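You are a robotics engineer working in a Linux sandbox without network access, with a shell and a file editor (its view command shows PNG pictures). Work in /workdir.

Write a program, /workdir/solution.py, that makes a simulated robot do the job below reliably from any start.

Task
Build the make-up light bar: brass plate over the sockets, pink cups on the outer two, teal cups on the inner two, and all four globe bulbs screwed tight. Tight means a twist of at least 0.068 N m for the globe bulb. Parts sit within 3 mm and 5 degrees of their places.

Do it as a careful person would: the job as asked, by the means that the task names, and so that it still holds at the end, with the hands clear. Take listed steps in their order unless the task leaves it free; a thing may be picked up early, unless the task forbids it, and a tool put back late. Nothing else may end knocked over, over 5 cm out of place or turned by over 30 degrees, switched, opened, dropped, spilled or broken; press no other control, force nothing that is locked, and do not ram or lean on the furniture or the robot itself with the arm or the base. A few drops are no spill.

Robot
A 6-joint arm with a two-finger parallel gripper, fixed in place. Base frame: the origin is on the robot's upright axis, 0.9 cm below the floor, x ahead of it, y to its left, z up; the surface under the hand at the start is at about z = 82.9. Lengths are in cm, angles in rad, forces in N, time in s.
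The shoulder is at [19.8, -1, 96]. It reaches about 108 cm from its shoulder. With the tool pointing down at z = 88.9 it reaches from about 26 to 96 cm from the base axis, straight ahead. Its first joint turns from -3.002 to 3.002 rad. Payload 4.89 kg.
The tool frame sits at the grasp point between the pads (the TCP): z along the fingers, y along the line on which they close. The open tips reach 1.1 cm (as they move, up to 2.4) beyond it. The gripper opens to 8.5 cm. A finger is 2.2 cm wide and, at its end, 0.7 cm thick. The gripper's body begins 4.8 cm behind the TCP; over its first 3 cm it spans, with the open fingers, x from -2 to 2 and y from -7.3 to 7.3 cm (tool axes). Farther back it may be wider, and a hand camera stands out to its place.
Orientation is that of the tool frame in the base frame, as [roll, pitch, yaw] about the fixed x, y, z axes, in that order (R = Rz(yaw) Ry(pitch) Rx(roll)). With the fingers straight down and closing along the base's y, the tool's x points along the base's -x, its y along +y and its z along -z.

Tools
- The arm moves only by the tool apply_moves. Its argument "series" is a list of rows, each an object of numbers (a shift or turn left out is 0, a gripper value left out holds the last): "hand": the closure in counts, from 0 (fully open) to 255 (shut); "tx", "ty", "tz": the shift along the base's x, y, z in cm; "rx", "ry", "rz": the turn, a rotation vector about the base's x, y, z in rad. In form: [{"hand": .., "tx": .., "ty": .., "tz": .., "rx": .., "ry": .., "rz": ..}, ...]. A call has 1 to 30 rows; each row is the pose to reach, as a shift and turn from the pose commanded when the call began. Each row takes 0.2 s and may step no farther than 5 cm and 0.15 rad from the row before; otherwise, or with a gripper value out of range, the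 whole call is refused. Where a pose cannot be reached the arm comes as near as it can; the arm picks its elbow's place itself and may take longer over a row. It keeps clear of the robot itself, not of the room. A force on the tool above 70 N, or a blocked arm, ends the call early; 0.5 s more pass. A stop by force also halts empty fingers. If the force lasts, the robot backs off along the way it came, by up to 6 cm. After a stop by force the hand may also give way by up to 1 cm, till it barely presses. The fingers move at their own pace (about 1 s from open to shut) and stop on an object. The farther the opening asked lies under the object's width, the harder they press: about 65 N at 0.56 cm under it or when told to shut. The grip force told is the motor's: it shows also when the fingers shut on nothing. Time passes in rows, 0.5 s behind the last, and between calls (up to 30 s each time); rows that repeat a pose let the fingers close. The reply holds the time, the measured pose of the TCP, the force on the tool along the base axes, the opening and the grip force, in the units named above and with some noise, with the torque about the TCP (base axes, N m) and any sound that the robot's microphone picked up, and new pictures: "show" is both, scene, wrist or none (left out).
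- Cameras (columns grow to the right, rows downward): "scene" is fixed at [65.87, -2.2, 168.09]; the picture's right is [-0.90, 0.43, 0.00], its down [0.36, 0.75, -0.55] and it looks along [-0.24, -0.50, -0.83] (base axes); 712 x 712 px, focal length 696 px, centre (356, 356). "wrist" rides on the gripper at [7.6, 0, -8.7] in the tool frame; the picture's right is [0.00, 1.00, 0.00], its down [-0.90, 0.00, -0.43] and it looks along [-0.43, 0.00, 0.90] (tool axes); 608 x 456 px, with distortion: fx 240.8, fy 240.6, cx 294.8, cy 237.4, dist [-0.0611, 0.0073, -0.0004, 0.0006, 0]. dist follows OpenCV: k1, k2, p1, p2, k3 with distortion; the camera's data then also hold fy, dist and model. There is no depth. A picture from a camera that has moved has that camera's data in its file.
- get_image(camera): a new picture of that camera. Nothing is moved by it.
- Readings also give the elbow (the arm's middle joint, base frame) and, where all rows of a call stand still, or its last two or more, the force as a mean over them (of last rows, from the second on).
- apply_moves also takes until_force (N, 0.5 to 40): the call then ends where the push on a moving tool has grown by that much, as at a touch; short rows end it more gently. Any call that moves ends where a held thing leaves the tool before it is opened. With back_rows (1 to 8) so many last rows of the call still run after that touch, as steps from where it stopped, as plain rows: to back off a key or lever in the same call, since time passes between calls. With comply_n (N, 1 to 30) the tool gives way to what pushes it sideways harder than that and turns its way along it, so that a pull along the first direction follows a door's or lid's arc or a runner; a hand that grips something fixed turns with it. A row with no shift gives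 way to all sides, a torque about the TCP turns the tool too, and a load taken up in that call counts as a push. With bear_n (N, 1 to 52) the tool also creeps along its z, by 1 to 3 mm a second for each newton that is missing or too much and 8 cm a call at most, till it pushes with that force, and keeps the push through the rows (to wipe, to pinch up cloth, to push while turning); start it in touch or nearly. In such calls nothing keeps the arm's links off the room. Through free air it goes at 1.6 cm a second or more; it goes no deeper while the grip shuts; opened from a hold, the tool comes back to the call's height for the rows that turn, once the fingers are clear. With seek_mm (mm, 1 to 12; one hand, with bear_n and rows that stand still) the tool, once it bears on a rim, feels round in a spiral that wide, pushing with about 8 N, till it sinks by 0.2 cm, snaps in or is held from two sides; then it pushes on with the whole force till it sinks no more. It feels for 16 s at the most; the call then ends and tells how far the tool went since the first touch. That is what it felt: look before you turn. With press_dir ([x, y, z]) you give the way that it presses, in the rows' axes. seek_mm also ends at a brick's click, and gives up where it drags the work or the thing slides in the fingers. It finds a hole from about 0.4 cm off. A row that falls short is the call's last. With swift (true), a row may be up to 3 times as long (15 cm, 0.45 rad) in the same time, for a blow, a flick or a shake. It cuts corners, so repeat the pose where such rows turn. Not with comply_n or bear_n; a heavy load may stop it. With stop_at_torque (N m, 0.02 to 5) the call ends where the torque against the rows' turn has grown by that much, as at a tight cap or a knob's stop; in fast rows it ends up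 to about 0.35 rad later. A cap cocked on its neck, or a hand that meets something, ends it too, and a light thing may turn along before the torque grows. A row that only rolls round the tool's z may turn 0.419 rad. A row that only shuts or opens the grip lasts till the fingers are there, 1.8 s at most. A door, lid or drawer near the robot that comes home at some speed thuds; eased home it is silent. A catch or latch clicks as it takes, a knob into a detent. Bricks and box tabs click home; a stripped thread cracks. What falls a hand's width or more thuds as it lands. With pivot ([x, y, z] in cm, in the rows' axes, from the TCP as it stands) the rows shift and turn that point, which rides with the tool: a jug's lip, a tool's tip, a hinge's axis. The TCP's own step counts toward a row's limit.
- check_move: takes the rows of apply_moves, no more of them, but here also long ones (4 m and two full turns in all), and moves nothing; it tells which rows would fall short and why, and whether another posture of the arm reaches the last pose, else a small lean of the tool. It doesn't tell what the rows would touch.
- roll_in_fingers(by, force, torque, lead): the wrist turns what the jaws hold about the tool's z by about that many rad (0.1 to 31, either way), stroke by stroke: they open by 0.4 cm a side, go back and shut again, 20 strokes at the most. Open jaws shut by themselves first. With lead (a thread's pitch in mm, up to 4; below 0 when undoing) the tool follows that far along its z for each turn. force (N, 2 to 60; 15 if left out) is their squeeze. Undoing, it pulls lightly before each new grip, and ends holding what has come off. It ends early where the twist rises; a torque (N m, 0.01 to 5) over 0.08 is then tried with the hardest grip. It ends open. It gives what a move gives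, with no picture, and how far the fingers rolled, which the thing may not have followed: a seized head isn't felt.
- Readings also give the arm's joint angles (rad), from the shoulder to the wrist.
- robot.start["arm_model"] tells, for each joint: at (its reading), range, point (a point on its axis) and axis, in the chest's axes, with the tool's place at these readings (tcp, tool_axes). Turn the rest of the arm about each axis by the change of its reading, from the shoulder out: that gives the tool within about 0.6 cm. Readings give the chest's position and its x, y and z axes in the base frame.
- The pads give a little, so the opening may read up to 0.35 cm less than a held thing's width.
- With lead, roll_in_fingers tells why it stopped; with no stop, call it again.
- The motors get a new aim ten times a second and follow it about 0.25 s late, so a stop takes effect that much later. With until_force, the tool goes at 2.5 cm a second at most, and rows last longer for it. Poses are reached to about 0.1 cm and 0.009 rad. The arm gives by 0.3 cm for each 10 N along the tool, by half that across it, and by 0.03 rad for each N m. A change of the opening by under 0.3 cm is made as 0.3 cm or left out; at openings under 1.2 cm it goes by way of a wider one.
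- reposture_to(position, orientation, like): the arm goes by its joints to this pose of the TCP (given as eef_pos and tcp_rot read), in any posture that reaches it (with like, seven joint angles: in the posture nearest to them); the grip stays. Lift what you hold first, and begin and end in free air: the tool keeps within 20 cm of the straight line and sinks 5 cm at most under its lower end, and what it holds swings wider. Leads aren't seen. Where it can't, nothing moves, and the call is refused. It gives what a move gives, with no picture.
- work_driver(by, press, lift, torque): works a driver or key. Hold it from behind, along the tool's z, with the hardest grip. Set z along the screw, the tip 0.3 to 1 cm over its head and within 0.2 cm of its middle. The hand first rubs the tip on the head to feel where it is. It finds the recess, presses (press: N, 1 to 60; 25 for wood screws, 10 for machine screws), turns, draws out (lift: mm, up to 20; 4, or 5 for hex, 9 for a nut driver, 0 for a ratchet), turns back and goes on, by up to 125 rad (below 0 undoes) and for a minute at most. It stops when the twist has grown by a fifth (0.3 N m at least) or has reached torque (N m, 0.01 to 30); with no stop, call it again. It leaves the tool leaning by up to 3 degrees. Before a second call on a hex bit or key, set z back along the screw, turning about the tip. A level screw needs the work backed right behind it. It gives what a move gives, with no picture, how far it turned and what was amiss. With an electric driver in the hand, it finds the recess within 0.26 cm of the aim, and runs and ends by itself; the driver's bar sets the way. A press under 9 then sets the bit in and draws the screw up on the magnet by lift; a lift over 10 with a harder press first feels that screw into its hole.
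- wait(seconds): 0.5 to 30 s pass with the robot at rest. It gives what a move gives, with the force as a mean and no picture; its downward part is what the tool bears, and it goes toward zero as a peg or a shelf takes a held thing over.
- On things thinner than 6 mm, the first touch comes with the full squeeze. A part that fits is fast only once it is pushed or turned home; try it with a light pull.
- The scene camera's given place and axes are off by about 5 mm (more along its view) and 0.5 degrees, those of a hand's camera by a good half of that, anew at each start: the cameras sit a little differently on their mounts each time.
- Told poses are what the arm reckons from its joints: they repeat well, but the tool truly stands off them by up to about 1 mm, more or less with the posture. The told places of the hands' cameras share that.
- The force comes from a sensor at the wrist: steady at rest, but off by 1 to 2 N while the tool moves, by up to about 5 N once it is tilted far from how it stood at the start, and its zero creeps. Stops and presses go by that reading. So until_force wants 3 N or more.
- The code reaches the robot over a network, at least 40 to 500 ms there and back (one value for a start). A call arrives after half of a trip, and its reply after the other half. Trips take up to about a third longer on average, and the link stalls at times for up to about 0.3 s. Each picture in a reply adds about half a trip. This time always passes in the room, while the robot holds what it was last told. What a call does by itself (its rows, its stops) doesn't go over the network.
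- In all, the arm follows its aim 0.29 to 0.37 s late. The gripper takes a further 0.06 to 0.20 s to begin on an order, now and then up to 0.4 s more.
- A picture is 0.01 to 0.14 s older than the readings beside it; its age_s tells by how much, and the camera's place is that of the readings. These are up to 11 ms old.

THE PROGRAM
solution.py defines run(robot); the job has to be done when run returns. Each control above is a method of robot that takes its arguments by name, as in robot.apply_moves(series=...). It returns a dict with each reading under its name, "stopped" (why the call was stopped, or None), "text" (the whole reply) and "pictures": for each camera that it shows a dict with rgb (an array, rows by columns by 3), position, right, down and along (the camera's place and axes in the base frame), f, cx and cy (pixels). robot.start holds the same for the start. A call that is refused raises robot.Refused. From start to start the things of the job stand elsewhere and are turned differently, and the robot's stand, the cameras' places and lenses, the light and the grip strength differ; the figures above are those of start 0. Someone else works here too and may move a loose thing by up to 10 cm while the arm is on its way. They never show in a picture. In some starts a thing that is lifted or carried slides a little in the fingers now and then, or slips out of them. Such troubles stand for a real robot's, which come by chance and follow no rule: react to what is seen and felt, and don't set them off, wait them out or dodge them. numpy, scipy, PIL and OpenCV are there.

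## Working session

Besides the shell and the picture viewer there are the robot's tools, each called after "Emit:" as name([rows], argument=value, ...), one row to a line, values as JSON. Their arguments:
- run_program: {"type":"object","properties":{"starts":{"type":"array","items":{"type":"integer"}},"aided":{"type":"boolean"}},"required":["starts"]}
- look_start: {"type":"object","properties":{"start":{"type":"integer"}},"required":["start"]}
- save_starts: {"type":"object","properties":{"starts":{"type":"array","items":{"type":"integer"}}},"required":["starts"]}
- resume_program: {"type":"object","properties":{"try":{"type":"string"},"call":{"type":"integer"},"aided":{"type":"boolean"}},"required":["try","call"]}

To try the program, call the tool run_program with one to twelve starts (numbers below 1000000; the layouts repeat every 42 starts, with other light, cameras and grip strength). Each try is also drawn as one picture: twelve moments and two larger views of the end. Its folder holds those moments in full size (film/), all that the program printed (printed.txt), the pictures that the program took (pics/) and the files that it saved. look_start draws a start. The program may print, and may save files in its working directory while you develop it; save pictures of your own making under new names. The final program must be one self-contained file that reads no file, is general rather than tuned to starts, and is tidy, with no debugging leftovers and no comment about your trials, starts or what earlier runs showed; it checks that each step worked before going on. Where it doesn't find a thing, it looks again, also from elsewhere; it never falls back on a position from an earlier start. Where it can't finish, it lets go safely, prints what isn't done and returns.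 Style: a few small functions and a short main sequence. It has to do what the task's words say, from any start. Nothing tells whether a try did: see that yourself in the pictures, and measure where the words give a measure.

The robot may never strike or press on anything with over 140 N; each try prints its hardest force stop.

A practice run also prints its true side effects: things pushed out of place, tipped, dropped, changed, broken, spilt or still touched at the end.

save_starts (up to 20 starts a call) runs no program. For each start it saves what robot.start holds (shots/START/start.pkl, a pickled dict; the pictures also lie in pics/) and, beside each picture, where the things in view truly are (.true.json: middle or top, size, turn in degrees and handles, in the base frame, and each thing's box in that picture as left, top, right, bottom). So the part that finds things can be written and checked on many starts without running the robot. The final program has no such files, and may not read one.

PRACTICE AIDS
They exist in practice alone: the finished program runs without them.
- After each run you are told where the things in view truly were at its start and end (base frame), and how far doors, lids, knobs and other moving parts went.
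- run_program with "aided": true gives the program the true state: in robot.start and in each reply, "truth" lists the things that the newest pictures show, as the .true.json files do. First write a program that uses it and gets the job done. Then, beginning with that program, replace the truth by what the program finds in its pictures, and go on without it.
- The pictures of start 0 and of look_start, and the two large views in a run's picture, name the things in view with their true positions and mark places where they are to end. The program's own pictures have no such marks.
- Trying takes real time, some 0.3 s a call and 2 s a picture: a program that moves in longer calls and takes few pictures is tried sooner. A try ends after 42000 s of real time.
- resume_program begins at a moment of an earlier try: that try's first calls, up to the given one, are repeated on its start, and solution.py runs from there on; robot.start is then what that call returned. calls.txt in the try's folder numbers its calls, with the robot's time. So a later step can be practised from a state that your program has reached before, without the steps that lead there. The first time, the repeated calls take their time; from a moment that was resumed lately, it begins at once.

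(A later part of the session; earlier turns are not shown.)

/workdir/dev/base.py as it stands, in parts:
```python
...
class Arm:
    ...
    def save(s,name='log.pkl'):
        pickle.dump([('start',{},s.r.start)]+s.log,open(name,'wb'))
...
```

Emit:
run_program(starts=[1047,1048,1049,1050,1051,1052,1053,1054,1055,1056,1057,1058])

```text
start 1047: the program ran to its end; ended at 890 s after 440 calls; force stops 0; side effects: none; picture: runs/066_start1047/film.png
truly, at the start (base frame, cm): brass cover plate middle [68.9, 13.9, 83.2], turned -95.0 degrees; fluted socket cup middle [55.6, 53.3, 82.3], turned -136.0 degrees; fluted socket cup middle [68.3, 47.1, 83.5], turned -95.0 degrees; fluted socket cup middle [81.5, 46.0, 83.5], turned -95.0 degrees; fluted socket cup middle [74.9, 46.5, 83.5], turned -95.0 degrees; globe bulb middle [78.8, 22.3, 86.8], turned -95.0 degrees; globe bulb middle [78.1, 14.4, 86.8], turned -95.0 degrees; globe bulb middle [77.5, 6.4, 86.8], turned -95.0 degrees; globe bulb middle [76.8, -1.6, 86.8], turned -95.0 degrees; light bar base middle [59.9, 14.7, 84.8], turned -95.0 degrees; light bar work board middle [69.7, 23.6, 83.0], turned -95.0 degrees
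truly, at the end (base frame, cm): brass cover plate middle [59.8, 14.7, 84.2], turned -95.0 degrees; fluted socket cup middle [60.8, 27.4, 86.0], turned -178.0 degrees; fluted socket cup middle [59.4, 10.5, 86.0], turned -126.0 degrees; fluted socket cup middle [60.2, 19.0, 86.0], turned -118.0 degrees; fluted socket cup middle [58.8, 2.0, 86.0], turned -127.0 degrees; globe bulb middle [60.9, 27.4, 89.3], turned -109.0 degrees; globe bulb middle [60.2, 18.9, 89.3], turned -99.0 degrees; globe bulb middle [59.5, 10.5, 89.3], turned -89.0 degrees; globe bulb middle [58.8, 2.0, 89.3], turned -90.0 degrees; light bar base middle [59.9, 14.7, 84.8], turned -95.0 degrees; light bar work board middle [69.7, 23.6, 83.0], turned -95.0 degrees; wax heat dial middle [84.9, 34.9, 85.3], turned to 0.0 degrees (shut 0.0, open 140.0); wax warmer middle [93.6, 34.2, 85.0], turned -95.0 degrees; nail lamp button middle [94.4, 7.5, 92.2], slid to -0.0 (shut 0.0, open 0.3); roller heater switch middle [88.8, 49.6, 84.1], turned to -0.0 degrees (shut 0.0, open 50.0); hair dryer middle [77.7, 59.5, 84.8], turned -95.0 degrees
truly, parts that move: nail lamp button slides from 0 (shut) to 3 (open) mm: -0 at the start, -0 to -0 on the way, -0 at the end; wax heat dial turns from 0 (shut) to 140 (open) degrees: 0 at the start, 0 to 0 on the way, 0 at the end; curling wand switch turns from 0 (shut) to 50 (open) degrees: -0 at the start, -0 to -0 on the way, -0 at the end; roller drawer slides from 0 (shut) to 240 (open) mm: 0 at the start, 0 to 0 on the way, 0 at the end; roller heater switch turns from 0 (shut) to 50 (open) degrees: -0 at the start, -0 to -0 on the way, -0 at the end; hair dryer switch turns from 0 (shut) to 50 (open) degrees: -0 at the start, -0 to -0 on the way, -0 at the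 end; roller heater lid turns from 0 (shut) to 95 (open) degrees: -0 at the start, -0 to -0 on the way, -0 at the end; sprung minus contact slides from 0 (shut) to 4 (open) mm: -0 at the start, -0 to -0 on the way, -0 at the end
The light bar is built.

start 1048: the program ran to its end; ended at 939 s after 469 calls; force stops 0; side effects: none; picture: runs/066_start1048/film.png
truly, at the start (base frame, cm): brass cover plate middle [54.2, -43.1, 84.9], turned -149.0 degrees; fluted socket cup middle [74.9, -10.7, 83.9], turned 58.0 degrees; fluted socket cup middle [80.9, -23.4, 85.1], turned -149.0 degrees; fluted socket cup middle [87.6, -34.8, 85.1], turned -149.0 degrees; fluted socket cup middle [84.2, -29.1, 85.1], turned -149.0 degrees; globe bulb middle [66.8, -46.3, 88.5], turned -149.0 degrees; globe bulb middle [59.9, -50.4, 88.5], turned -149.0 degrees; globe bulb middle [53.0, -54.5, 88.5], turned -149.0 degrees; globe bulb middle [46.1, -58.6, 88.5], turned -149.0 degrees; lavender oil bottle pump middle [17.9, -76.7, 98.6], slid to -0.0 (shut 0.0, open 1.4); curling wand switch middle [28.0, -57.4, 87.4], turned to -0.0 degrees (shut 0.0, open 50.0); curling wand middle [19.7, -63.0, 84.8], turned -149.0 degrees; lavender oil bottle middle [18.2, -77.2, 89.6], turned -149.0 degrees; rose face cloth middle [-2.5, -52.7, 83.2], its own corners [[-8.5, -69.1, 83.2], [13.3, -59.2, 83.2], [3.4, -37.1, 83.2], [-18.3, -47.1, 83.2]], 100% lying open; rechargeable cell middle [33.3, -66.6, 83.8], turned -129.0 degrees; oil diffuser lid middle [26.4, -88.0, 93.8], turned to -0.0 degrees (shut 0.0, open 100.0)
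truly, at the end (base frame, cm): brass cover plate middle [49.6, -35.4, 85.9], turned -149.0 degrees; fluted socket cup middle [60.6, -28.9, 87.6], turned 15.0 degrees; fluted socket cup middle [45.9, -37.6, 87.6], turned -177.0 degrees; fluted socket cup middle [53.3, -33.2, 87.6], turned -171.0 degrees; fluted socket cup middle [38.6, -41.9, 87.6], turned 174.0 degrees; globe bulb middle [60.6, -28.8, 90.9], turned -158.0 degrees; globe bulb middle [53.3, -33.2, 90.9], turned -158.0 degrees; globe bulb middle [46.0, -37.5, 90.9], turned -148.0 degrees; globe bulb middle [38.6, -41.8, 90.9], turned -139.0 degrees; light bar base middle [49.6, -35.3, 86.4], turned -149.0 degrees; light bar work board middle [62.5, -38.2, 84.6], turned -149.0 degrees; wax heat dial middle [80.5, -44.0, 86.9], turned to 0.0 degrees (shut 0.0, open 140.0); wax warmer middle [85.0, -51.6, 86.7], turned -149.0 degrees; wide middle drawer middle [66.3, -9.2, 72.6], slid to 2.92 (shut 0.0, open 24.0); nail lamp button middle [63.7, -67.7, 93.8], slid to -0.0 (shut 0.0, open 0.3); roller heater switch middle [94.8, -38.7, 85.8], turned to -0.0 degrees (shut 0.0, open 50.0)
truly, parts that move: lavender oil bottle pump slides from 0 (shut) to 14 (open) mm: -0 at the start, -0 to -0 on the way, -0 at the end; curling wand switch turns from 0 (shut) to 50 (open) degrees: -0 at the start, -0 to -0 on the way, -0 at the end; oil diffuser lid turns from 0 (shut) to 100 (open) degrees: -0 at the start, -0 to -0 on the way, -0 at the end; sprung minus contact slides from 0 (shut) to 4 (open) mm: -0 at the start, -0 to -0 on the way, -0 at the end; nail lamp button slides from 0 (shut) to 3 (open) mm: -0 at the start, -0 to -0 on the way, -0 at the end; wax heat dial turns from 0 (shut) to 140 (open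) degrees: 0 at the start, 0 to 0 on the way, 0 at the end; roller drawer slides from 0 (shut) to 240 (open) mm: 0 at the start, 0 to 0 on the way, 0 at the end; wide middle drawer slides from 0 (shut) to 240 (open) mm: 29.2 at the start, 29.2 to 29.2 on the way, 29.2 at the end
Trying again: the pink cup is not in the fingers.
The light bar is built.

start 1049: the program ran to its end; ended at 930 s after 440 calls; force stops 0; side effects: none; picture: runs/066_start1049/film.png
truly, at the start (base frame, cm): brass cover plate middle [26.4, -70.6, 83.6], turned 174.0 degrees; fluted socket cup middle [58.9, -58.2, 82.6], turned -5.0 degrees; fluted socket cup middle [59.5, -70.9, 83.8], turned 174.0 degrees; fluted socket cup middle [58.1, -84.0, 83.8], turned 174.0 degrees; fluted socket cup middle [58.8, -77.5, 83.8], turned 174.0 degrees; globe bulb middle [34.5, -80.8, 87.2], turned 174.0 degrees; globe bulb middle [26.6, -79.9, 87.2], turned 174.0 degrees; globe bulb middle [18.6, -79.0, 87.2], turned 174.0 degrees; globe bulb middle [10.7, -78.2, 87.2], turned 174.0 degrees
truly, at the end (base frame, cm): brass cover plate middle [27.4, -61.6, 84.6], turned 174.0 degrees; fluted socket cup middle [14.7, -60.3, 86.3], turned -42.0 degrees; fluted socket cup middle [23.1, -61.2, 86.3], turned 135.0 degrees; fluted socket cup middle [31.6, -62.1, 86.3], turned 144.0 degrees; fluted socket cup middle [40.0, -63.1, 86.3], turned 146.0 degrees; globe bulb middle [40.0, -63.0, 89.6], turned 158.0 degrees; globe bulb middle [31.6, -62.1, 89.6], turned 158.0 degrees; globe bulb middle [23.1, -61.1, 89.6], turned 168.0 degrees; globe bulb middle [14.7, -60.2, 89.6], turned 178.0 degrees; light bar base middle [27.4, -61.6, 85.1], turned 174.0 degrees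; light bar work board middle [36.0, -71.7, 83.3], turned 174.0 degrees; wax heat dial middle [46.9, -87.2, 85.6], turned to 0.0 degrees (shut 0.0, open 140.0); wax warmer middle [45.9, -95.9, 85.4], turned 174.0 degrees; nail lamp button middle [19.3, -96.0, 92.5], slid to -0.0 (shut 0.0, open 0.3); roller heater switch middle [61.5, -91.5, 84.5], turned to -0.0 degrees (shut 0.0, open 50.0); hair dryer middle [71.7, -80.6, 85.2], turned 174.0 degrees
truly, parts that move: nail lamp button slides from 0 (shut) to 3 (open) mm: -0 at the start, -0 to -0 on the way, -0 at the end; wax heat dial turns from 0 (shut) to 140 (open) degrees: 0 at the start, 0 to 0 on the way, 0 at the end; curling wand switch turns from 0 (shut) to 50 (open) degrees: -0 at the start, -0 to -0 on the way, -0 at the end; roller heater switch turns from 0 (shut) to 50 (open) degrees: -0 at the start, -0 to -0 on the way, -0 at the end; hair dryer switch turns from 0 (shut) to 50 (open) degrees: -0 at the start, -0 to -0 on the way, -0 at the end; roller heater lid turns from 0 (shut) to 95 (open) degrees: -0 at the start, -0 to -0 on the way, -0 at the end; sprung minus contact slides from 0 (shut) to 4 (open) mm: -0 at the start, -0 to -0 on the way, -0 at the end
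The light bar is built.

start 1050: the program ran to its end; ended at 849 s after 439 calls; force stops 0; side effects: none; picture: runs/066_start1050/film.png
truly, at the start (base frame, cm): brass cover plate middle [40.6, -57.5, 84.9], turned -167.0 degrees; fluted socket cup middle [72.6, -32.1, 83.9], turned -151.0 degrees; fluted socket cup middle [71.9, -46.6, 85.1], turned -167.0 degrees; fluted socket cup middle [75.0, -59.5, 85.1], turned -167.0 degrees; fluted socket cup middle [73.4, -53.1, 85.1], turned -167.0 degrees; globe bulb middle [51.7, -64.3, 88.5], turned -167.0 degrees; globe bulb middle [43.9, -66.1, 88.5], turned -167.0 degrees; globe bulb middle [36.1, -68.0, 88.5], turned -167.0 degrees; globe bulb middle [28.3, -69.8, 88.5], turned -167.0 degrees; light bar base middle [38.5, -48.7, 86.4], turned -167.0 degrees; light bar work board middle [50.0, -55.2, 84.6], turned -167.0 degrees
truly, at the end (base frame, cm): brass cover plate middle [38.5, -48.7, 85.9], turned -167.0 degrees; fluted socket cup middle [51.0, -45.9, 87.6], turned 169.0 degrees; fluted socket cup middle [34.4, -49.8, 87.6], turned 163.0 degrees; fluted socket cup middle [42.7, -47.8, 87.6], turned 168.0 degrees; fluted socket cup middle [26.1, -51.6, 87.6], turned 165.0 degrees; globe bulb middle [51.0, -45.8, 90.9], turned 177.0 degrees; globe bulb middle [42.7, -47.8, 90.9], turned -173.0 degrees; globe bulb middle [34.4, -49.7, 90.9], turned -164.0 degrees; globe bulb middle [26.1, -51.6, 90.9], turned -163.0 degrees; light bar base middle [38.6, -48.7, 86.4], turned -167.0 degrees; light bar work board middle [50.0, -55.2, 84.6], turned -167.0 degrees; wax heat dial middle [65.5, -66.2, 86.9], turned to 0.0 degrees (shut 0.0, open 140.0); wide middle drawer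 middle [62.9, -31.5, 72.6], slid to 0.0 (shut 0.0, open 24.0); wax warmer middle [67.5, -74.7, 86.7], turned -167.0 degrees; nail lamp button middle [42.4, -83.8, 93.8], slid to -0.0 (shut 0.0, open 0.3); roller heater switch middle [80.7, -65.4, 85.7], turned to -0.0 degrees (shut 0.0, open 50.0)
truly, parts that move: nail lamp button slides from 0 (shut) to 3 (open) mm: -0 at the start, -0 to -0 on the way, -0 at the end; wax heat dial turns from 0 (shut) to 140 (open) degrees: 0 at the start, 0 to 0 on the way, 0 at the end; curling wand switch turns from 0 (shut) to 50 (open) degrees: -0 at the start, -0 to -0 on the way, -0 at the end; roller drawer slides from 0 (shut) to 240 (open) mm: 0 at the start, 0 to 0 on the way, 0 at the end; wide middle drawer slides from 0 (shut) to 240 (open) mm: 0 at the start, 0 to 0 on the way, 0 at the end; roller heater switch turns from 0 (shut) to 50 (open) degrees: -0 at the start, -0 to -0 on the way, -0 at the end; hair dryer switch turns from 0 (shut) to 50 (open) degrees: -0 at the start, -0 to -0 on the way, -0 at the end; roller heater lid turns from 0 (shut) to 95 (open) degrees: -0 at the start, -0 to -0 on the way, -0 at the end
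The light bar is built.

start 1051: the program ran to its end; ended at 974 s after 440 calls; force stops 0; side effects: none; picture: runs/066_start1051/film.png
truly, at the start (base frame, cm): brass cover plate middle [39.1, -58.8, 83.7], turned -166.0 degrees; fluted socket cup middle [71.3, -31.6, 82.7], turned 20.0 degrees; fluted socket cup middle [70.3, -47.5, 83.9], turned -166.0 degrees; fluted socket cup middle [73.6, -60.2, 83.9], turned -166.0 degrees; fluted socket cup middle [71.9, -53.8, 83.9], turned -166.0 degrees; globe bulb middle [50.3, -65.5, 87.3], turned -166.0 degrees; globe bulb middle [42.6, -67.5, 87.3], turned -166.0 degrees; globe bulb middle [34.8, -69.4, 87.3], turned -166.0 degrees; globe bulb middle [27.1, -71.4, 87.3], turned -166.0 degrees; curling wand switch middle [10.0, -65.3, 86.2], turned to -0.0 degrees (shut 0.0, open 50.0); lavender oil bottle pump middle [-5.1, -80.9, 97.4], slid to -0.0 (shut 0.0, open 1.4); curling wand middle [0.5, -68.3, 83.6], turned -166.0 degrees; rechargeable cell middle [12.5, -75.5, 82.6], turned -146.0 degrees; lavender oil bottle middle [-4.9, -81.5, 88.4], turned -166.0 degrees; rose face cloth middle [-18.0, -52.2, 82.0], its own corners [[-28.3, -66.3, 82.0], [-4.7, -62.8, 82.0], [-7.9, -38.9, 82.0], [-31.6, -42.3, 82.0]], 100% lying open; light bar base middle [36.9, -50.1, 85.2], turned -166.0 degrees
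truly, at the end (base frame, cm): brass cover plate middle [37.0, -50.1, 84.7], turned -166.0 degrees; fluted socket cup middle [49.3, -47.0, 86.4], turned -17.0 degrees; fluted socket cup middle [32.8, -51.2, 86.4], turned 163.0 degrees; fluted socket cup middle [41.0, -49.1, 86.4], turned 168.0 degrees; fluted socket cup middle [24.7, -53.3, 86.4], turned 166.0 degrees; globe bulb middle [49.3, -46.9, 89.7], turned -171.0 degrees; globe bulb middle [41.1, -49.0, 89.7], turned -171.0 degrees; globe bulb middle [32.8, -51.1, 89.7], turned -161.0 degrees; globe bulb middle [24.6, -53.2, 89.7], turned -161.0 degrees; light bar base middle [36.9, -50.1, 85.2], turned -166.0 degrees; light bar work board middle [48.5, -56.4, 83.4], turned -166.0 degrees; wax heat dial middle [64.2, -67.1, 85.7], turned to 0.0 degrees (shut 0.0, open 140.0); wide middle drawer middle [61.0, -32.5, 71.4], slid to 0.0 (shut 0.0, open 24.0); wax warmer middle [66.4, -75.6, 85.5], turned -166.0 degrees; roller heater switch middle [79.4, -66.0, 84.5], turned to -0.0 degrees (shut 0.0, open 50.0); hair dryer middle [85.1, -52.3, 85.3], turned -166.0 degrees
truly, parts that move: curling wand switch turns from 0 (shut) to 50 (open) degrees: -0 at the start, -0 to -0 on the way, -0 at the end; lavender oil bottle pump slides from 0 (shut) to 14 (open) mm: -0 at the start, -0 to -0 on the way, -0 at the end; nail lamp button slides from 0 (shut) to 3 (open) mm: -0 at the start, -0 to -0 on the way, -0 at the end; wax heat dial turns from 0 (shut) to 140 (open) degrees: 0 at the start, 0 to 0 on the way, 0 at the end; roller drawer slides from 0 (shut) to 240 (open) mm: 39.3 at the start, 39.3 to 39.3 on the way, 39.3 at the end; wide middle drawer slides from 0 (shut) to 240 (open) mm: 0 at the start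, 0 to 0 on the way, 0 at the end; roller heater switch turns from 0 (shut) to 50 (open) degrees: -0 at the start, -0 to -0 on the way, -0 at the end; hair dryer switch turns from 0 (shut) to 50 (open) degrees: -0 at the start, -0 to -0 on the way, -0 at the end
The light bar is built.

start 1052: the program ran to its end; ended at 876 s after 440 calls; force stops 0; side effects: none; picture: runs/066_start1052/film.png
truly, at the start (base frame, cm): brass cover plate middle [21.3, -66.1, 84.6], turned 167.0 degrees; fluted socket cup middle [58.5, -58.7, 83.6], turned -144.0 degrees; fluted socket cup middle [54.3, -70.2, 84.8], turned 167.0 degrees; fluted socket cup middle [51.3, -83.1, 84.8], turned 167.0 degrees; fluted socket cup middle [52.8, -76.6, 84.8], turned 167.0 degrees; globe bulb middle [28.3, -77.1, 88.2], turned 167.0 degrees; globe bulb middle [20.5, -75.3, 88.2], turned 167.0 degrees; globe bulb middle [12.7, -73.6, 88.2], turned 167.0 degrees; globe bulb middle [4.9, -71.8, 88.2], turned 167.0 degrees; light bar base middle [23.3, -57.3, 86.1], turned 167.0 degrees
truly, at the end (base frame, cm): brass cover plate middle [23.4, -57.4, 85.6], turned 167.0 degrees; fluted socket cup middle [35.9, -60.2, 87.3], turned 167.0 degrees; fluted socket cup middle [19.3, -56.4, 87.3], turned 132.0 degrees; fluted socket cup middle [27.6, -58.4, 87.3], turned 137.0 degrees; fluted socket cup middle [11.0, -54.5, 87.3], turned 134.0 degrees; globe bulb middle [35.8, -60.2, 90.6], turned 145.0 degrees; globe bulb middle [27.5, -58.3, 90.6], turned 155.0 degrees; globe bulb middle [19.3, -56.4, 90.6], turned 164.0 degrees; globe bulb middle [11.0, -54.5, 90.6], turned 164.0 degrees; light bar base middle [23.4, -57.3, 86.1], turned 167.0 degrees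; light bar work board middle [30.8, -68.2, 84.3], turned 167.0 degrees; wax heat dial middle [39.8, -84.9, 86.6], turned to 0.0 degrees (shut 0.0, open 140.0); wax warmer middle [37.9, -93.5, 86.4], turned 167.0 degrees; nail lamp button middle [11.4, -90.5, 93.5], slid to -0.0 (shut 0.0, open 0.3); roller heater switch middle [53.9, -90.9, 85.5], turned to -0.0 degrees (shut 0.0, open 50.0); hair dryer middle [65.3, -81.2, 86.2], turned 167.0 degrees
truly, parts that move: nail lamp button slides from 0 (shut) to 3 (open) mm: -0 at the start, -0 to -0 on the way, -0 at the end; wax heat dial turns from 0 (shut) to 140 (open) degrees: 0 at the start, 0 to 0 on the way, 0 at the end; curling wand switch turns from 0 (shut) to 50 (open) degrees: -0 at the start, -0 to -0 on the way, -0 at the end; roller heater switch turns from 0 (shut) to 50 (open) degrees: -0 at the start, -0 to -0 on the way, -0 at the end; hair dryer switch turns from 0 (shut) to 50 (open) degrees: -0 at the start, -0 to -0 on the way, -0 at the end; roller heater lid turns from 0 (shut) to 95 (open) degrees: -0 at the start, -0 to -0 on the way, -0 at the end; sprung minus contact slides from 0 (shut) to 4 (open) mm: -0 at the start, -0 to -0 on the way, -0 at the end
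The light bar is built.

start 1053: the program ran to its end; ended at 888 s after 440 calls; force stops 0; side effects: none; picture: runs/066_start1053/film.png
truly, at the start (base frame, cm): brass cover plate middle [29.9, -62.9, 83.7], turned 179.0 degrees; fluted socket cup middle [67.7, -45.9, 82.8], turned 147.0 degrees; fluted socket cup middle [63.0, -60.4, 84.0], turned 179.0 degrees; fluted socket cup middle [62.7, -73.6, 84.0], turned 179.0 degrees; fluted socket cup middle [62.9, -67.0, 84.0], turned 179.0 degrees; globe bulb middle [38.9, -72.3, 87.3], turned 179.0 degrees; globe bulb middle [30.9, -72.1, 87.3], turned 179.0 degrees; globe bulb middle [22.9, -71.9, 87.3], turned 179.0 degrees; globe bulb middle [14.9, -71.7, 87.3], turned 179.0 degrees; light bar base middle [30.2, -53.9, 85.3], turned 179.0 degrees; curling wand switch middle [0.2, -61.2, 86.2], turned to -0.0 degrees (shut 0.0, open 50.0); curling wand middle [-9.8, -61.4, 83.6], turned 179.0 degrees; light bar work board middle [39.6, -63.1, 83.5], turned 179.0 degrees
truly, at the end (base frame, cm): brass cover plate middle [30.1, -53.8, 84.7], turned 179.0 degrees; fluted socket cup middle [42.9, -54.2, 86.5], turned 105.0 degrees; fluted socket cup middle [26.0, -53.8, 86.5], turned 144.0 degrees; fluted socket cup middle [34.4, -54.0, 86.5], turned 145.0 degrees; fluted socket cup middle [17.4, -53.5, 86.5], turned 145.0 degrees; globe bulb middle [42.9, -54.2, 89.8], turned 167.0 degrees; globe bulb middle [34.4, -53.9, 89.8], turned 167.0 degrees; globe bulb middle [25.9, -53.7, 89.8], turned 177.0 degrees; globe bulb middle [17.4, -53.5, 89.8], turned 177.0 degrees; light bar base middle [30.2, -53.8, 85.3], turned 179.0 degrees; light bar work board middle [39.6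, -63.1, 83.5], turned 179.0 degrees; wax heat dial middle [51.8, -77.6, 85.8], turned to 0.0 degrees (shut 0.0, open 140.0); wax warmer middle [51.6, -86.4, 85.5], turned 179.0 degrees; nail lamp button middle [25.0, -88.8, 92.7], slid to -0.0 (shut 0.0, open 0.3); roller heater switch middle [66.7, -80.7, 84.6], turned to -0.0 degrees (shut 0.0, open 50.0); hair dryer middle [76.0, -69.0, 85.4], turned 179.0 degrees
truly, parts that move: curling wand switch turns from 0 (shut) to 50 (open) degrees: -0 at the start, -0 to -0 on the way, -0 at the end; nail lamp button slides from 0 (shut) to 3 (open) mm: -0 at the start, -0 to -0 on the way, -0 at the end; wax heat dial turns from 0 (shut) to 140 (open) degrees: 0 at the start, 0 to 0 on the way, 0 at the end; roller heater switch turns from 0 (shut) to 50 (open) degrees: -0 at the start, -0 to -0 on the way, -0 at the end; hair dryer switch turns from 0 (shut) to 50 (open) degrees: -0 at the start, -0 to -0 on the way, -0 at the end; roller heater lid turns from 0 (shut) to 95 (open) degrees: -0 at the start, -0 to -0 on the way, -0 at the end; sprung minus contact slides from 0 (shut) to 4 (open) mm: -0 at the start, -0 to -0 on the way, -0 at the end
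The light bar is built.

start 1054: the program ran to its end; ended at 851 s after 441 calls; force stops 0; side effects: none; picture: runs/066_start1054/film.png
truly, at the start (base frame, cm): brass cover plate middle [16.4, -66.4, 83.0], turned 174.0 degrees; fluted socket cup middle [56.8, -59.4, 82.6], turned -36.0 degrees; fluted socket cup middle [49.5, -66.6, 83.2], turned 174.0 degrees; fluted socket cup middle [48.1, -79.8, 83.2], turned 174.0 degrees; fluted socket cup middle [48.8, -73.2, 83.2], turned 174.0 degrees; globe bulb middle [24.5, -76.5, 86.6], turned 174.0 degrees; globe bulb middle [16.6, -75.6, 86.6], turned 174.0 degrees; globe bulb middle [8.6, -74.8, 86.6], turned 174.0 degrees; globe bulb middle [0.6, -73.9, 86.6], turned 174.0 degrees
truly, at the end (base frame, cm): brass cover plate middle [17.3, -57.3, 84.0], turned 173.0 degrees; fluted socket cup middle [29.9, -58.8, 85.7], turned -73.0 degrees; fluted socket cup middle [13.0, -56.9, 85.7], turned 139.0 degrees; fluted socket cup middle [21.5, -57.9, 85.7], turned 149.0 degrees; fluted socket cup middle [4.5, -56.0, 85.7], turned 146.0 degrees; globe bulb middle [29.9, -58.7, 89.0], turned 168.0 degrees; globe bulb middle [21.5, -57.8, 89.0], turned 167.0 degrees; globe bulb middle [13.0, -56.9, 89.0], turned 177.0 degrees; globe bulb middle [4.6, -56.0, 89.0], turned 178.0 degrees; light bar base middle [17.3, -57.3, 84.5], turned 174.0 degrees; light bar work board middle [26.0, -67.4, 82.7], turned 174.0 degrees; wax heat dial middle [36.9, -82.9, 85.0], turned to 0.0 degrees (shut 0.0, open 140.0); wax warmer middle [35.9, -91.6, 84.8], turned 174.0 degrees; wide middle drawer middle [46.3, -46.8, 70.7], slid to 2.65 (shut 0.0, open 24.0); nail lamp button middle [9.3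, -91.7, 91.9], slid to -0.0 (shut 0.0, open 0.3); roller heater switch middle [51.5, -87.2, 83.8], turned to -0.0 degrees (shut 0.0, open 50.0)
truly, parts that move: nail lamp button slides from 0 (shut) to 3 (open) mm: -0 at the start, -0 to -0 on the way, -0 at the end; wax heat dial turns from 0 (shut) to 140 (open) degrees: 0 at the start, 0 to 0 on the way, 0 at the end; curling wand switch turns from 0 (shut) to 50 (open) degrees: -0 at the start, -0 to -0 on the way, -0 at the end; wide middle drawer slides from 0 (shut) to 240 (open) mm: 26.5 at the start, 26.5 to 26.5 on the way, 26.5 at the end; roller heater switch turns from 0 (shut) to 50 (open) degrees: -0 at the start, -0 to -0 on the way, -0 at the end; hair dryer switch turns from 0 (shut) to 50 (open) degrees: -0 at the start, -0 to -0 on the way, -0 at the end; roller heater lid turns from 0 (shut) to 95 (open) degrees: -0 at the start, -0 to -0 on the way, -0 at the end; sprung minus contact slides from 0 (shut) to 4 (open) mm: -0 at the start, -0 to -0 on the way, -0 at the end
The light bar is built.

start 1055: the program ran to its end; ended at 830 s after 440 calls; force stops 0; side effects: none; picture: runs/066_start1055/film.png
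truly, at the start (base frame, cm): brass cover plate middle [28.9, -65.0, 83.0], turned -176.0 degrees; fluted socket cup middle [71.0, -52.5, 82.0], turned -2.0 degrees; fluted socket cup middle [61.6, -59.6, 83.2], turned -176.0 degrees; fluted socket cup middle [62.5, -72.8, 83.2], turned -176.0 degrees; fluted socket cup middle [62.0, -66.2, 83.2], turned -176.0 degrees; globe bulb middle [38.7, -73.6, 86.6], turned -176.0 degrees; globe bulb middle [30.7, -74.1, 86.6], turned -176.0 degrees; globe bulb middle [22.7, -74.6, 86.6], turned -176.0 degrees; globe bulb middle [14.7, -75.1, 86.6], turned -176.0 degrees; light bar base middle [28.3, -56.0, 84.5], turned -176.0 degrees; light bar work board middle [38.6, -64.4, 82.7], turned -176.0 degrees; hair dryer middle [75.3, -67.1, 84.6], turned -176.0 degrees
truly, at the end (base frame, cm): brass cover plate middle [28.3, -55.9, 84.0], turned -176.0 degrees; fluted socket cup middle [41.0, -55.1, 85.7], turned -45.0 degrees; fluted socket cup middle [24.1, -56.2, 85.7], turned 149.0 degrees; fluted socket cup middle [32.6, -55.6, 85.7], turned 153.0 degrees; fluted socket cup middle [15.6, -56.8, 85.7], turned 155.0 degrees; globe bulb middle [41.1, -55.1, 89.0], turned 177.0 degrees; globe bulb middle [32.6, -55.7, 89.0], turned 177.0 degrees; globe bulb middle [24.1, -56.2, 89.0], turned -173.0 degrees; globe bulb middle [15.6, -56.8, 89.0], turned -173.0 degrees; light bar base middle [28.3, -55.9, 84.5], turned -176.0 degrees; light bar work board middle [38.6, -64.4, 82.7], turned -176.0 degrees; wax heat dial middle [52.0, -77.8, 85.0], turned to 0.0 degrees (shut 0.0, open 140.0); wax warmer middle [52.5, -86.5, 84.8], turned -176.0 degrees; nail lamp button middle [26.3, -91.2, 91.9], slid to -0.0 (shut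 0.0, open 0.3); roller heater switch middle [67.1, -79.5, 83.8], turned to -0.0 degrees (shut 0.0, open 50.0); hair dryer middle [75.3, -67.1, 84.6], turned -176.0 degrees
truly, parts that move: wax heat dial turns from 0 (shut) to 140 (open) degrees: 0 at the start, 0 to 0 on the way, 0 at the end; nail lamp button slides from 0 (shut) to 3 (open) mm: -0 at the start, -0 to -0 on the way, -0 at the end; curling wand switch turns from 0 (shut) to 50 (open) degrees: -0 at the start, -0 to -0 on the way, -0 at the end; hair dryer switch turns from 0 (shut) to 50 (open) degrees: -0 at the start, -0 to -0 on the way, -0 at the end; roller heater switch turns from 0 (shut) to 50 (open) degrees: -0 at the start, -0 to -0 on the way, -0 at the end; roller heater lid turns from 0 (shut) to 95 (open) degrees: -0 at the start, -0 to -0 on the way, -0 at the end; cleaner start button slides from 0 (shut) to 3 (open) mm: -0 at the start, -0 to -0 on the way, -0 at the end; sprung minus contact slides from 0 (shut) to 4 (open) mm: -0 at the start, -0 to -0 on the way, -0 at the end
The light bar is built.

start 1056: the program ran to its end; ended at 871 s after 439 calls; force stops 0; side effects: none; picture: runs/066_start1056/film.png
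truly, at the start (base frame, cm): brass cover plate middle [42.0, -54.1, 83.7], turned -167.0 degrees; fluted socket cup middle [73.0, -28.0, 82.7], turned 58.0 degrees; fluted socket cup middle [73.5, -43.7, 83.9], turned -167.0 degrees; fluted socket cup middle [76.4, -56.6, 83.9], turned -167.0 degrees; fluted socket cup middle [74.9, -50.2, 83.9], turned -167.0 degrees; globe bulb middle [53.0, -61.1, 87.3], turned -167.0 degrees; globe bulb middle [45.2, -62.8, 87.3], turned -167.0 degrees; globe bulb middle [37.4, -64.5, 87.3], turned -167.0 degrees; globe bulb middle [29.6, -66.3, 87.3], turned -167.0 degrees; light bar base middle [40.1, -45.3, 85.2], turned -167.0 degrees; curling wand switch middle [12.7, -59.6, 86.2], turned to -0.0 degrees (shut 0.0, open 50.0); curling wand middle [3.1, -62.2, 83.6], turned -167.0 degrees; light bar work board middle [51.5, -52.0, 83.4], turned -167.0 degrees; rechargeable cell middle [14.9, -69.9, 82.6], turned -147.0 degrees; lavender oil bottle pump middle [-2.9, -74.7, 97.4], slid to -0.0 (shut 0.0, open 1.4); nail lamp button middle [43.4, -80.4, 92.6], slid to -0.0 (shut 0.0, open 0.3)
truly, at the end (base frame, cm): brass cover plate middle [40.1, -45.4, 84.7], turned -168.0 degrees; fluted socket cup middle [52.6, -42.6, 86.4], turned 10.0 degrees; fluted socket cup middle [36.0, -46.2, 86.4], turned 158.0 degrees; fluted socket cup middle [44.3, -44.4, 86.4], turned 159.0 degrees; fluted socket cup middle [27.7, -48.1, 86.4], turned 163.0 degrees; globe bulb middle [52.6, -42.6, 89.7], turned 175.0 degrees; globe bulb middle [44.3, -44.4, 89.7], turned -175.0 degrees; globe bulb middle [36.0, -46.2, 89.7], turned -175.0 degrees; globe bulb middle [27.7, -48.0, 89.7], turned -165.0 degrees; light bar base middle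 [40.1, -45.3, 85.2], turned -168.0 degrees; light bar work board middle [51.5, -52.0, 83.4], turned -168.0 degrees; wax heat dial middle [66.8, -63.2, 85.7], turned to 0.0 degrees (shut 0.0, open 140.0); wax warmer middle [68.7, -71.8, 85.5], turned -167.0 degrees; nail lamp button middle [43.4, -80.4, 92.6], slid to -0.0 (shut 0.0, open 0.3); roller heater switch middle [82.0, -62.6, 84.5], turned to -0.0 degrees (shut 0.0, open 50.0); hair dryer middle [88.2, -49.0, 85.3], turned -167.0 degrees
truly, parts that move: curling wand switch turns from 0 (shut) to 50 (open) degrees: -0 at the start, -0 to -0 on the way, -0 at the end; lavender oil bottle pump slides from 0 (shut) to 14 (open) mm: -0 at the start, -0 to -0 on the way, -0 at the end; nail lamp button slides from 0 (shut) to 3 (open) mm: -0 at the start, -0 to -0 on the way, -0 at the end; wax heat dial turns from 0 (shut) to 140 (open) degrees: 0 at the start, 0 to 0 on the way, 0 at the end; roller heater switch turns from 0 (shut) to 50 (open) degrees: -0 at the start, -0 to -0 on the way, -0 at the end; hair dryer switch turns from 0 (shut) to 50 (open) degrees: -0 at the start, -0 to -0 on the way, -0 at the end; roller heater lid turns from 0 (shut) to 95 (open) degrees: -0 at the start, -0 to -0 on the way, -0 at the end; sprung minus contact slides from 0 (shut) to 4 (open) mm: -0 at the start, -0 to -0 on the way, -0 at the end
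The light bar is built.

start 1057: the program ran to its end; ended at 994 s after 447 calls; force stops 0; side effects: none; picture: runs/066_start1057/film.png
truly, at the start (base frame, cm): brass cover plate middle [54.1, -48.4, 84.8], turned -150.0 degrees; fluted socket cup middle [80.3, -16.5, 83.9], turned 115.0 degrees; fluted socket cup middle [81.0, -29.0, 85.1], turned -150.0 degrees; fluted socket cup middle [87.6, -40.4, 85.1], turned -150.0 degrees; fluted socket cup middle [84.3, -34.7, 85.1], turned -150.0 degrees; globe bulb middle [66.7, -51.8, 88.4], turned -150.0 degrees; globe bulb middle [59.8, -55.8, 88.4], turned -150.0 degrees; globe bulb middle [52.9, -59.8, 88.4], turned -150.0 degrees; globe bulb middle [46.0, -63.8, 88.4], turned -150.0 degrees; light bar base middle [49.6, -40.6, 86.4], turned -150.0 degrees; light bar work board middle [62.5, -43.5, 84.6], turned -150.0 degrees; curling wand switch middle [27.9, -62.5, 87.3], turned to -0.0 degrees (shut 0.0, open 50.0); nail lamp button middle [63.5, -73.1, 93.8], slid to -0.0 (shut 0.0, open 0.3); curling wand middle [19.5, -68.0, 84.7], turned -150.0 degrees; rechargeable cell middle [33.1, -71.7, 83.7], turned -130.0 degrees; nail lamp middle [67.2, -68.6, 88.1], turned -150.0 degrees
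truly, at the end (base frame, cm): brass cover plate middle [49.6, -40.7, 85.8], turned -150.0 degrees; fluted socket cup middle [60.6, -34.3, 87.6], turned 81.0 degrees; fluted socket cup middle [46.0, -42.9, 87.6], turned -172.0 degrees; fluted socket cup middle [53.4, -38.6, 87.6], turned -177.0 degrees; fluted socket cup middle [38.7, -47.1, 87.6], turned -172.0 degrees; globe bulb middle [60.7, -34.3, 90.9], turned -160.0 degrees; globe bulb middle [53.3, -38.5, 90.9], turned -150.0 degrees; globe bulb middle [46.0, -42.8, 90.9], turned -150.0 degrees; globe bulb middle [38.6, -47.1, 90.9], turned -140.0 degrees; light bar base middle [49.6, -40.7, 86.4], turned -150.0 degrees; light bar work board middle [62.5, -43.6, 84.6], turned -150.0 degrees; wax heat dial middle [80.5, -49.6, 86.9], turned to 0.0 degrees (shut 0.0, open 140.0); wide middle drawer middle [68.0, -17.2, 72.5], slid to 0.0 (shut 0.0, open 24.0); wax warmer middle [84.9, -57.2, 86.6], turned -150.0 degrees; nail lamp button middle [63.5, -73.1, 93.8], slid to -0.0 (shut 0.0, open 0.3); roller heater switch middle [94.8, -44.4, 85.7], turned to -0.0 degrees (shut 0.0, open 50.0)
truly, parts that move: curling wand switch turns from 0 (shut) to 50 (open) degrees: -0 at the start, -0 to -0 on the way, -0 at the end; nail lamp button slides from 0 (shut) to 3 (open) mm: -0 at the start, -0 to -0 on the way, -0 at the end; wax heat dial turns from 0 (shut) to 140 (open) degrees: 0 at the start, 0 to 0 on the way, 0 at the end; roller drawer slides from 0 (shut) to 240 (open) mm: 0 at the start, 0 to 0 on the way, 0 at the end; wide middle drawer slides from 0 (shut) to 240 (open) mm: 0 at the start, 0 to 0 on the way, 0 at the end; hair dryer switch turns from 0 (shut) to 50 (open) degrees: -0 at the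 start, -0 to -0 on the way, -0 at the end; roller heater switch turns from 0 (shut) to 50 (open) degrees: -0 at the start, -0 to -0 on the way, -0 at the end; roller heater lid turns from 0 (shut) to 95 (open) degrees: -0 at the start, -0 to -0 on the way, -0 at the end
The light bar is built.

start 1058: the program ran to its end; ended at 851 s after 440 calls; force stops 0; side effects: none; picture: runs/066_start1058/film.png
truly, at the start (base frame, cm): brass cover plate middle [20.7, -68.3, 84.2], turned 175.0 degrees; fluted socket cup middle [56.4, -58.1, 84.1], turned -118.0 degrees; fluted socket cup middle [53.9, -67.9, 84.5], turned 175.0 degrees; fluted socket cup middle [52.7, -81.1, 84.5], turned 175.0 degrees; fluted socket cup middle [53.3, -74.5, 84.5], turned 175.0 degrees; globe bulb middle [29.1, -78.3, 87.8], turned 175.0 degrees; globe bulb middle [21.1, -77.6, 87.8], turned 175.0 degrees; globe bulb middle [13.1, -76.9, 87.8], turned 175.0 degrees; globe bulb middle [5.2, -76.2, 87.8], turned 175.0 degrees; light bar base middle [21.5, -59.3, 85.8], turned 175.0 degrees; light bar work board middle [30.4, -69.2, 84.0], turned 175.0 degrees; wax heat dial middle [41.6, -84.4, 86.3], turned to 0.0 degrees (shut 0.0, open 140.0)
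truly, at the end (base frame, cm): brass cover plate middle [21.6, -59.5, 85.2], turned 175.0 degrees; fluted socket cup middle [34.3, -60.6, 87.0], turned -126.0 degrees; fluted socket cup middle [17.4, -59.1, 87.0], turned 144.0 degrees; fluted socket cup middle [25.8, -59.9, 87.0], turned 159.0 degrees; fluted socket cup middle [8.9, -58.3, 87.0], turned 158.0 degrees; globe bulb middle [34.3, -60.5, 90.3], turned 160.0 degrees; globe bulb middle [25.8, -59.8, 90.3], turned 170.0 degrees; globe bulb middle [17.3, -59.0, 90.3], turned 170.0 degrees; globe bulb middle [8.9, -58.3, 90.3], turned 180.0 degrees; light bar base middle [21.6, -59.4, 85.8], turned 175.0 degrees; light bar work board middle [30.4, -69.2, 84.0], turned 175.0 degrees; wax heat dial middle [41.6, -84.4, 86.3], turned to 0.0 degrees (shut 0.0, open 140.0); wax warmer middle [40.8, -93.2, 86.0], turned 175.0 degrees; nail lamp button middle [14.2, -93.8, 93.2], slid to -0.0 (shut 0.0, open 0.3); roller heater switch middle [56.3, -88.5, 85.1], turned to -0.0 degrees (shut 0.0, open 50.0); hair dryer middle [66.3, -77.4, 85.8], turned 175.0 degrees
truly, parts that move: wax heat dial turns from 0 (shut) to 140 (open) degrees: 0 at the start, 0 to 0 on the way, 0 at the end; curling wand switch turns from 0 (shut) to 50 (open) degrees: -0 at the start, -0 to -0 on the way, -0 at the end; nail lamp button slides from 0 (shut) to 3 (open) mm: -0 at the start, -0 to -0 on the way, -0 at the end; hair dryer switch turns from 0 (shut) to 50 (open) degrees: -0 at the start, -0 to -0 on the way, -0 at the end; roller heater switch turns from 0 (shut) to 50 (open) degrees: -0 at the start, -0 to -0 on the way, -0 at the end; roller heater lid turns from 0 (shut) to 95 (open) degrees: -0 at the start, -0 to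 -0 on the way, -0 at the end; sprung minus contact slides from 0 (shut) to 4 (open) mm: -0 at the start, -0 to -0 on the way, -0 at the end
The light bar is built.
```

```bash
cd /workdir && ls runs/066_start1047/film | tail -4; cat > dev/ends.py <<'E'
import sys,glob
from PIL import Image, ImageDraw
runs=sorted(glob.glob(f'runs/{sys.argv[1]}_*'))
W=400; im=Image.new('RGB',(W*4,300*((len(runs)+3)//4)))
for k,r in enumerate(runs):
    f=sorted(glob.glob(r+'/film/*'))[int(sys.argv[2])]
    p=Image.open(f).convert('RGB').resize((W,300)); ImageDraw.Draw(p).text((3,3),r[-4:],fill='red'); im.paste(p,((k%4)*W,(k//4)*300))
im.save('pics/sheet.png')
E
python dev/ends.py 066 -1; awk '{d=$2-p; p=$2; if (NR>=62 && NR<=125 && $4=="apply_moves") printf "%s:%.1f ",$1,d}' runs/066_start1048/calls.txt
```

```text
08_516s.png
09_713s.png
10_794s.png
11_890s.png
62:1.4 63:1.3 64:4.6 65:1.4 66:2.9 67:3.2 68:1.9 69:2.4 70:1.0 71:1.0 73:1.7 75:1.7 76:2.3 78:3.5 79:9.7 81:2.4 83:1.7 85:1.0 86:1.2 87:2.6 88:2.9 89:1.8 90:1.4 91:1.4 92:1.4 93:2.5 94:1.0 95:1.0 97:2.2 99:1.6 101:3.6 103:3.2 104:3.6 105:3.4 107:4.1 108:6.3 110:2.0 112:1.6 114:1.0 115:1.2 116:2.8 117:2.9 118:1.8 119:1.4 120:1.4 121:3.0 122:1.5 123:2.8 124:3.2 125:1.8 
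```

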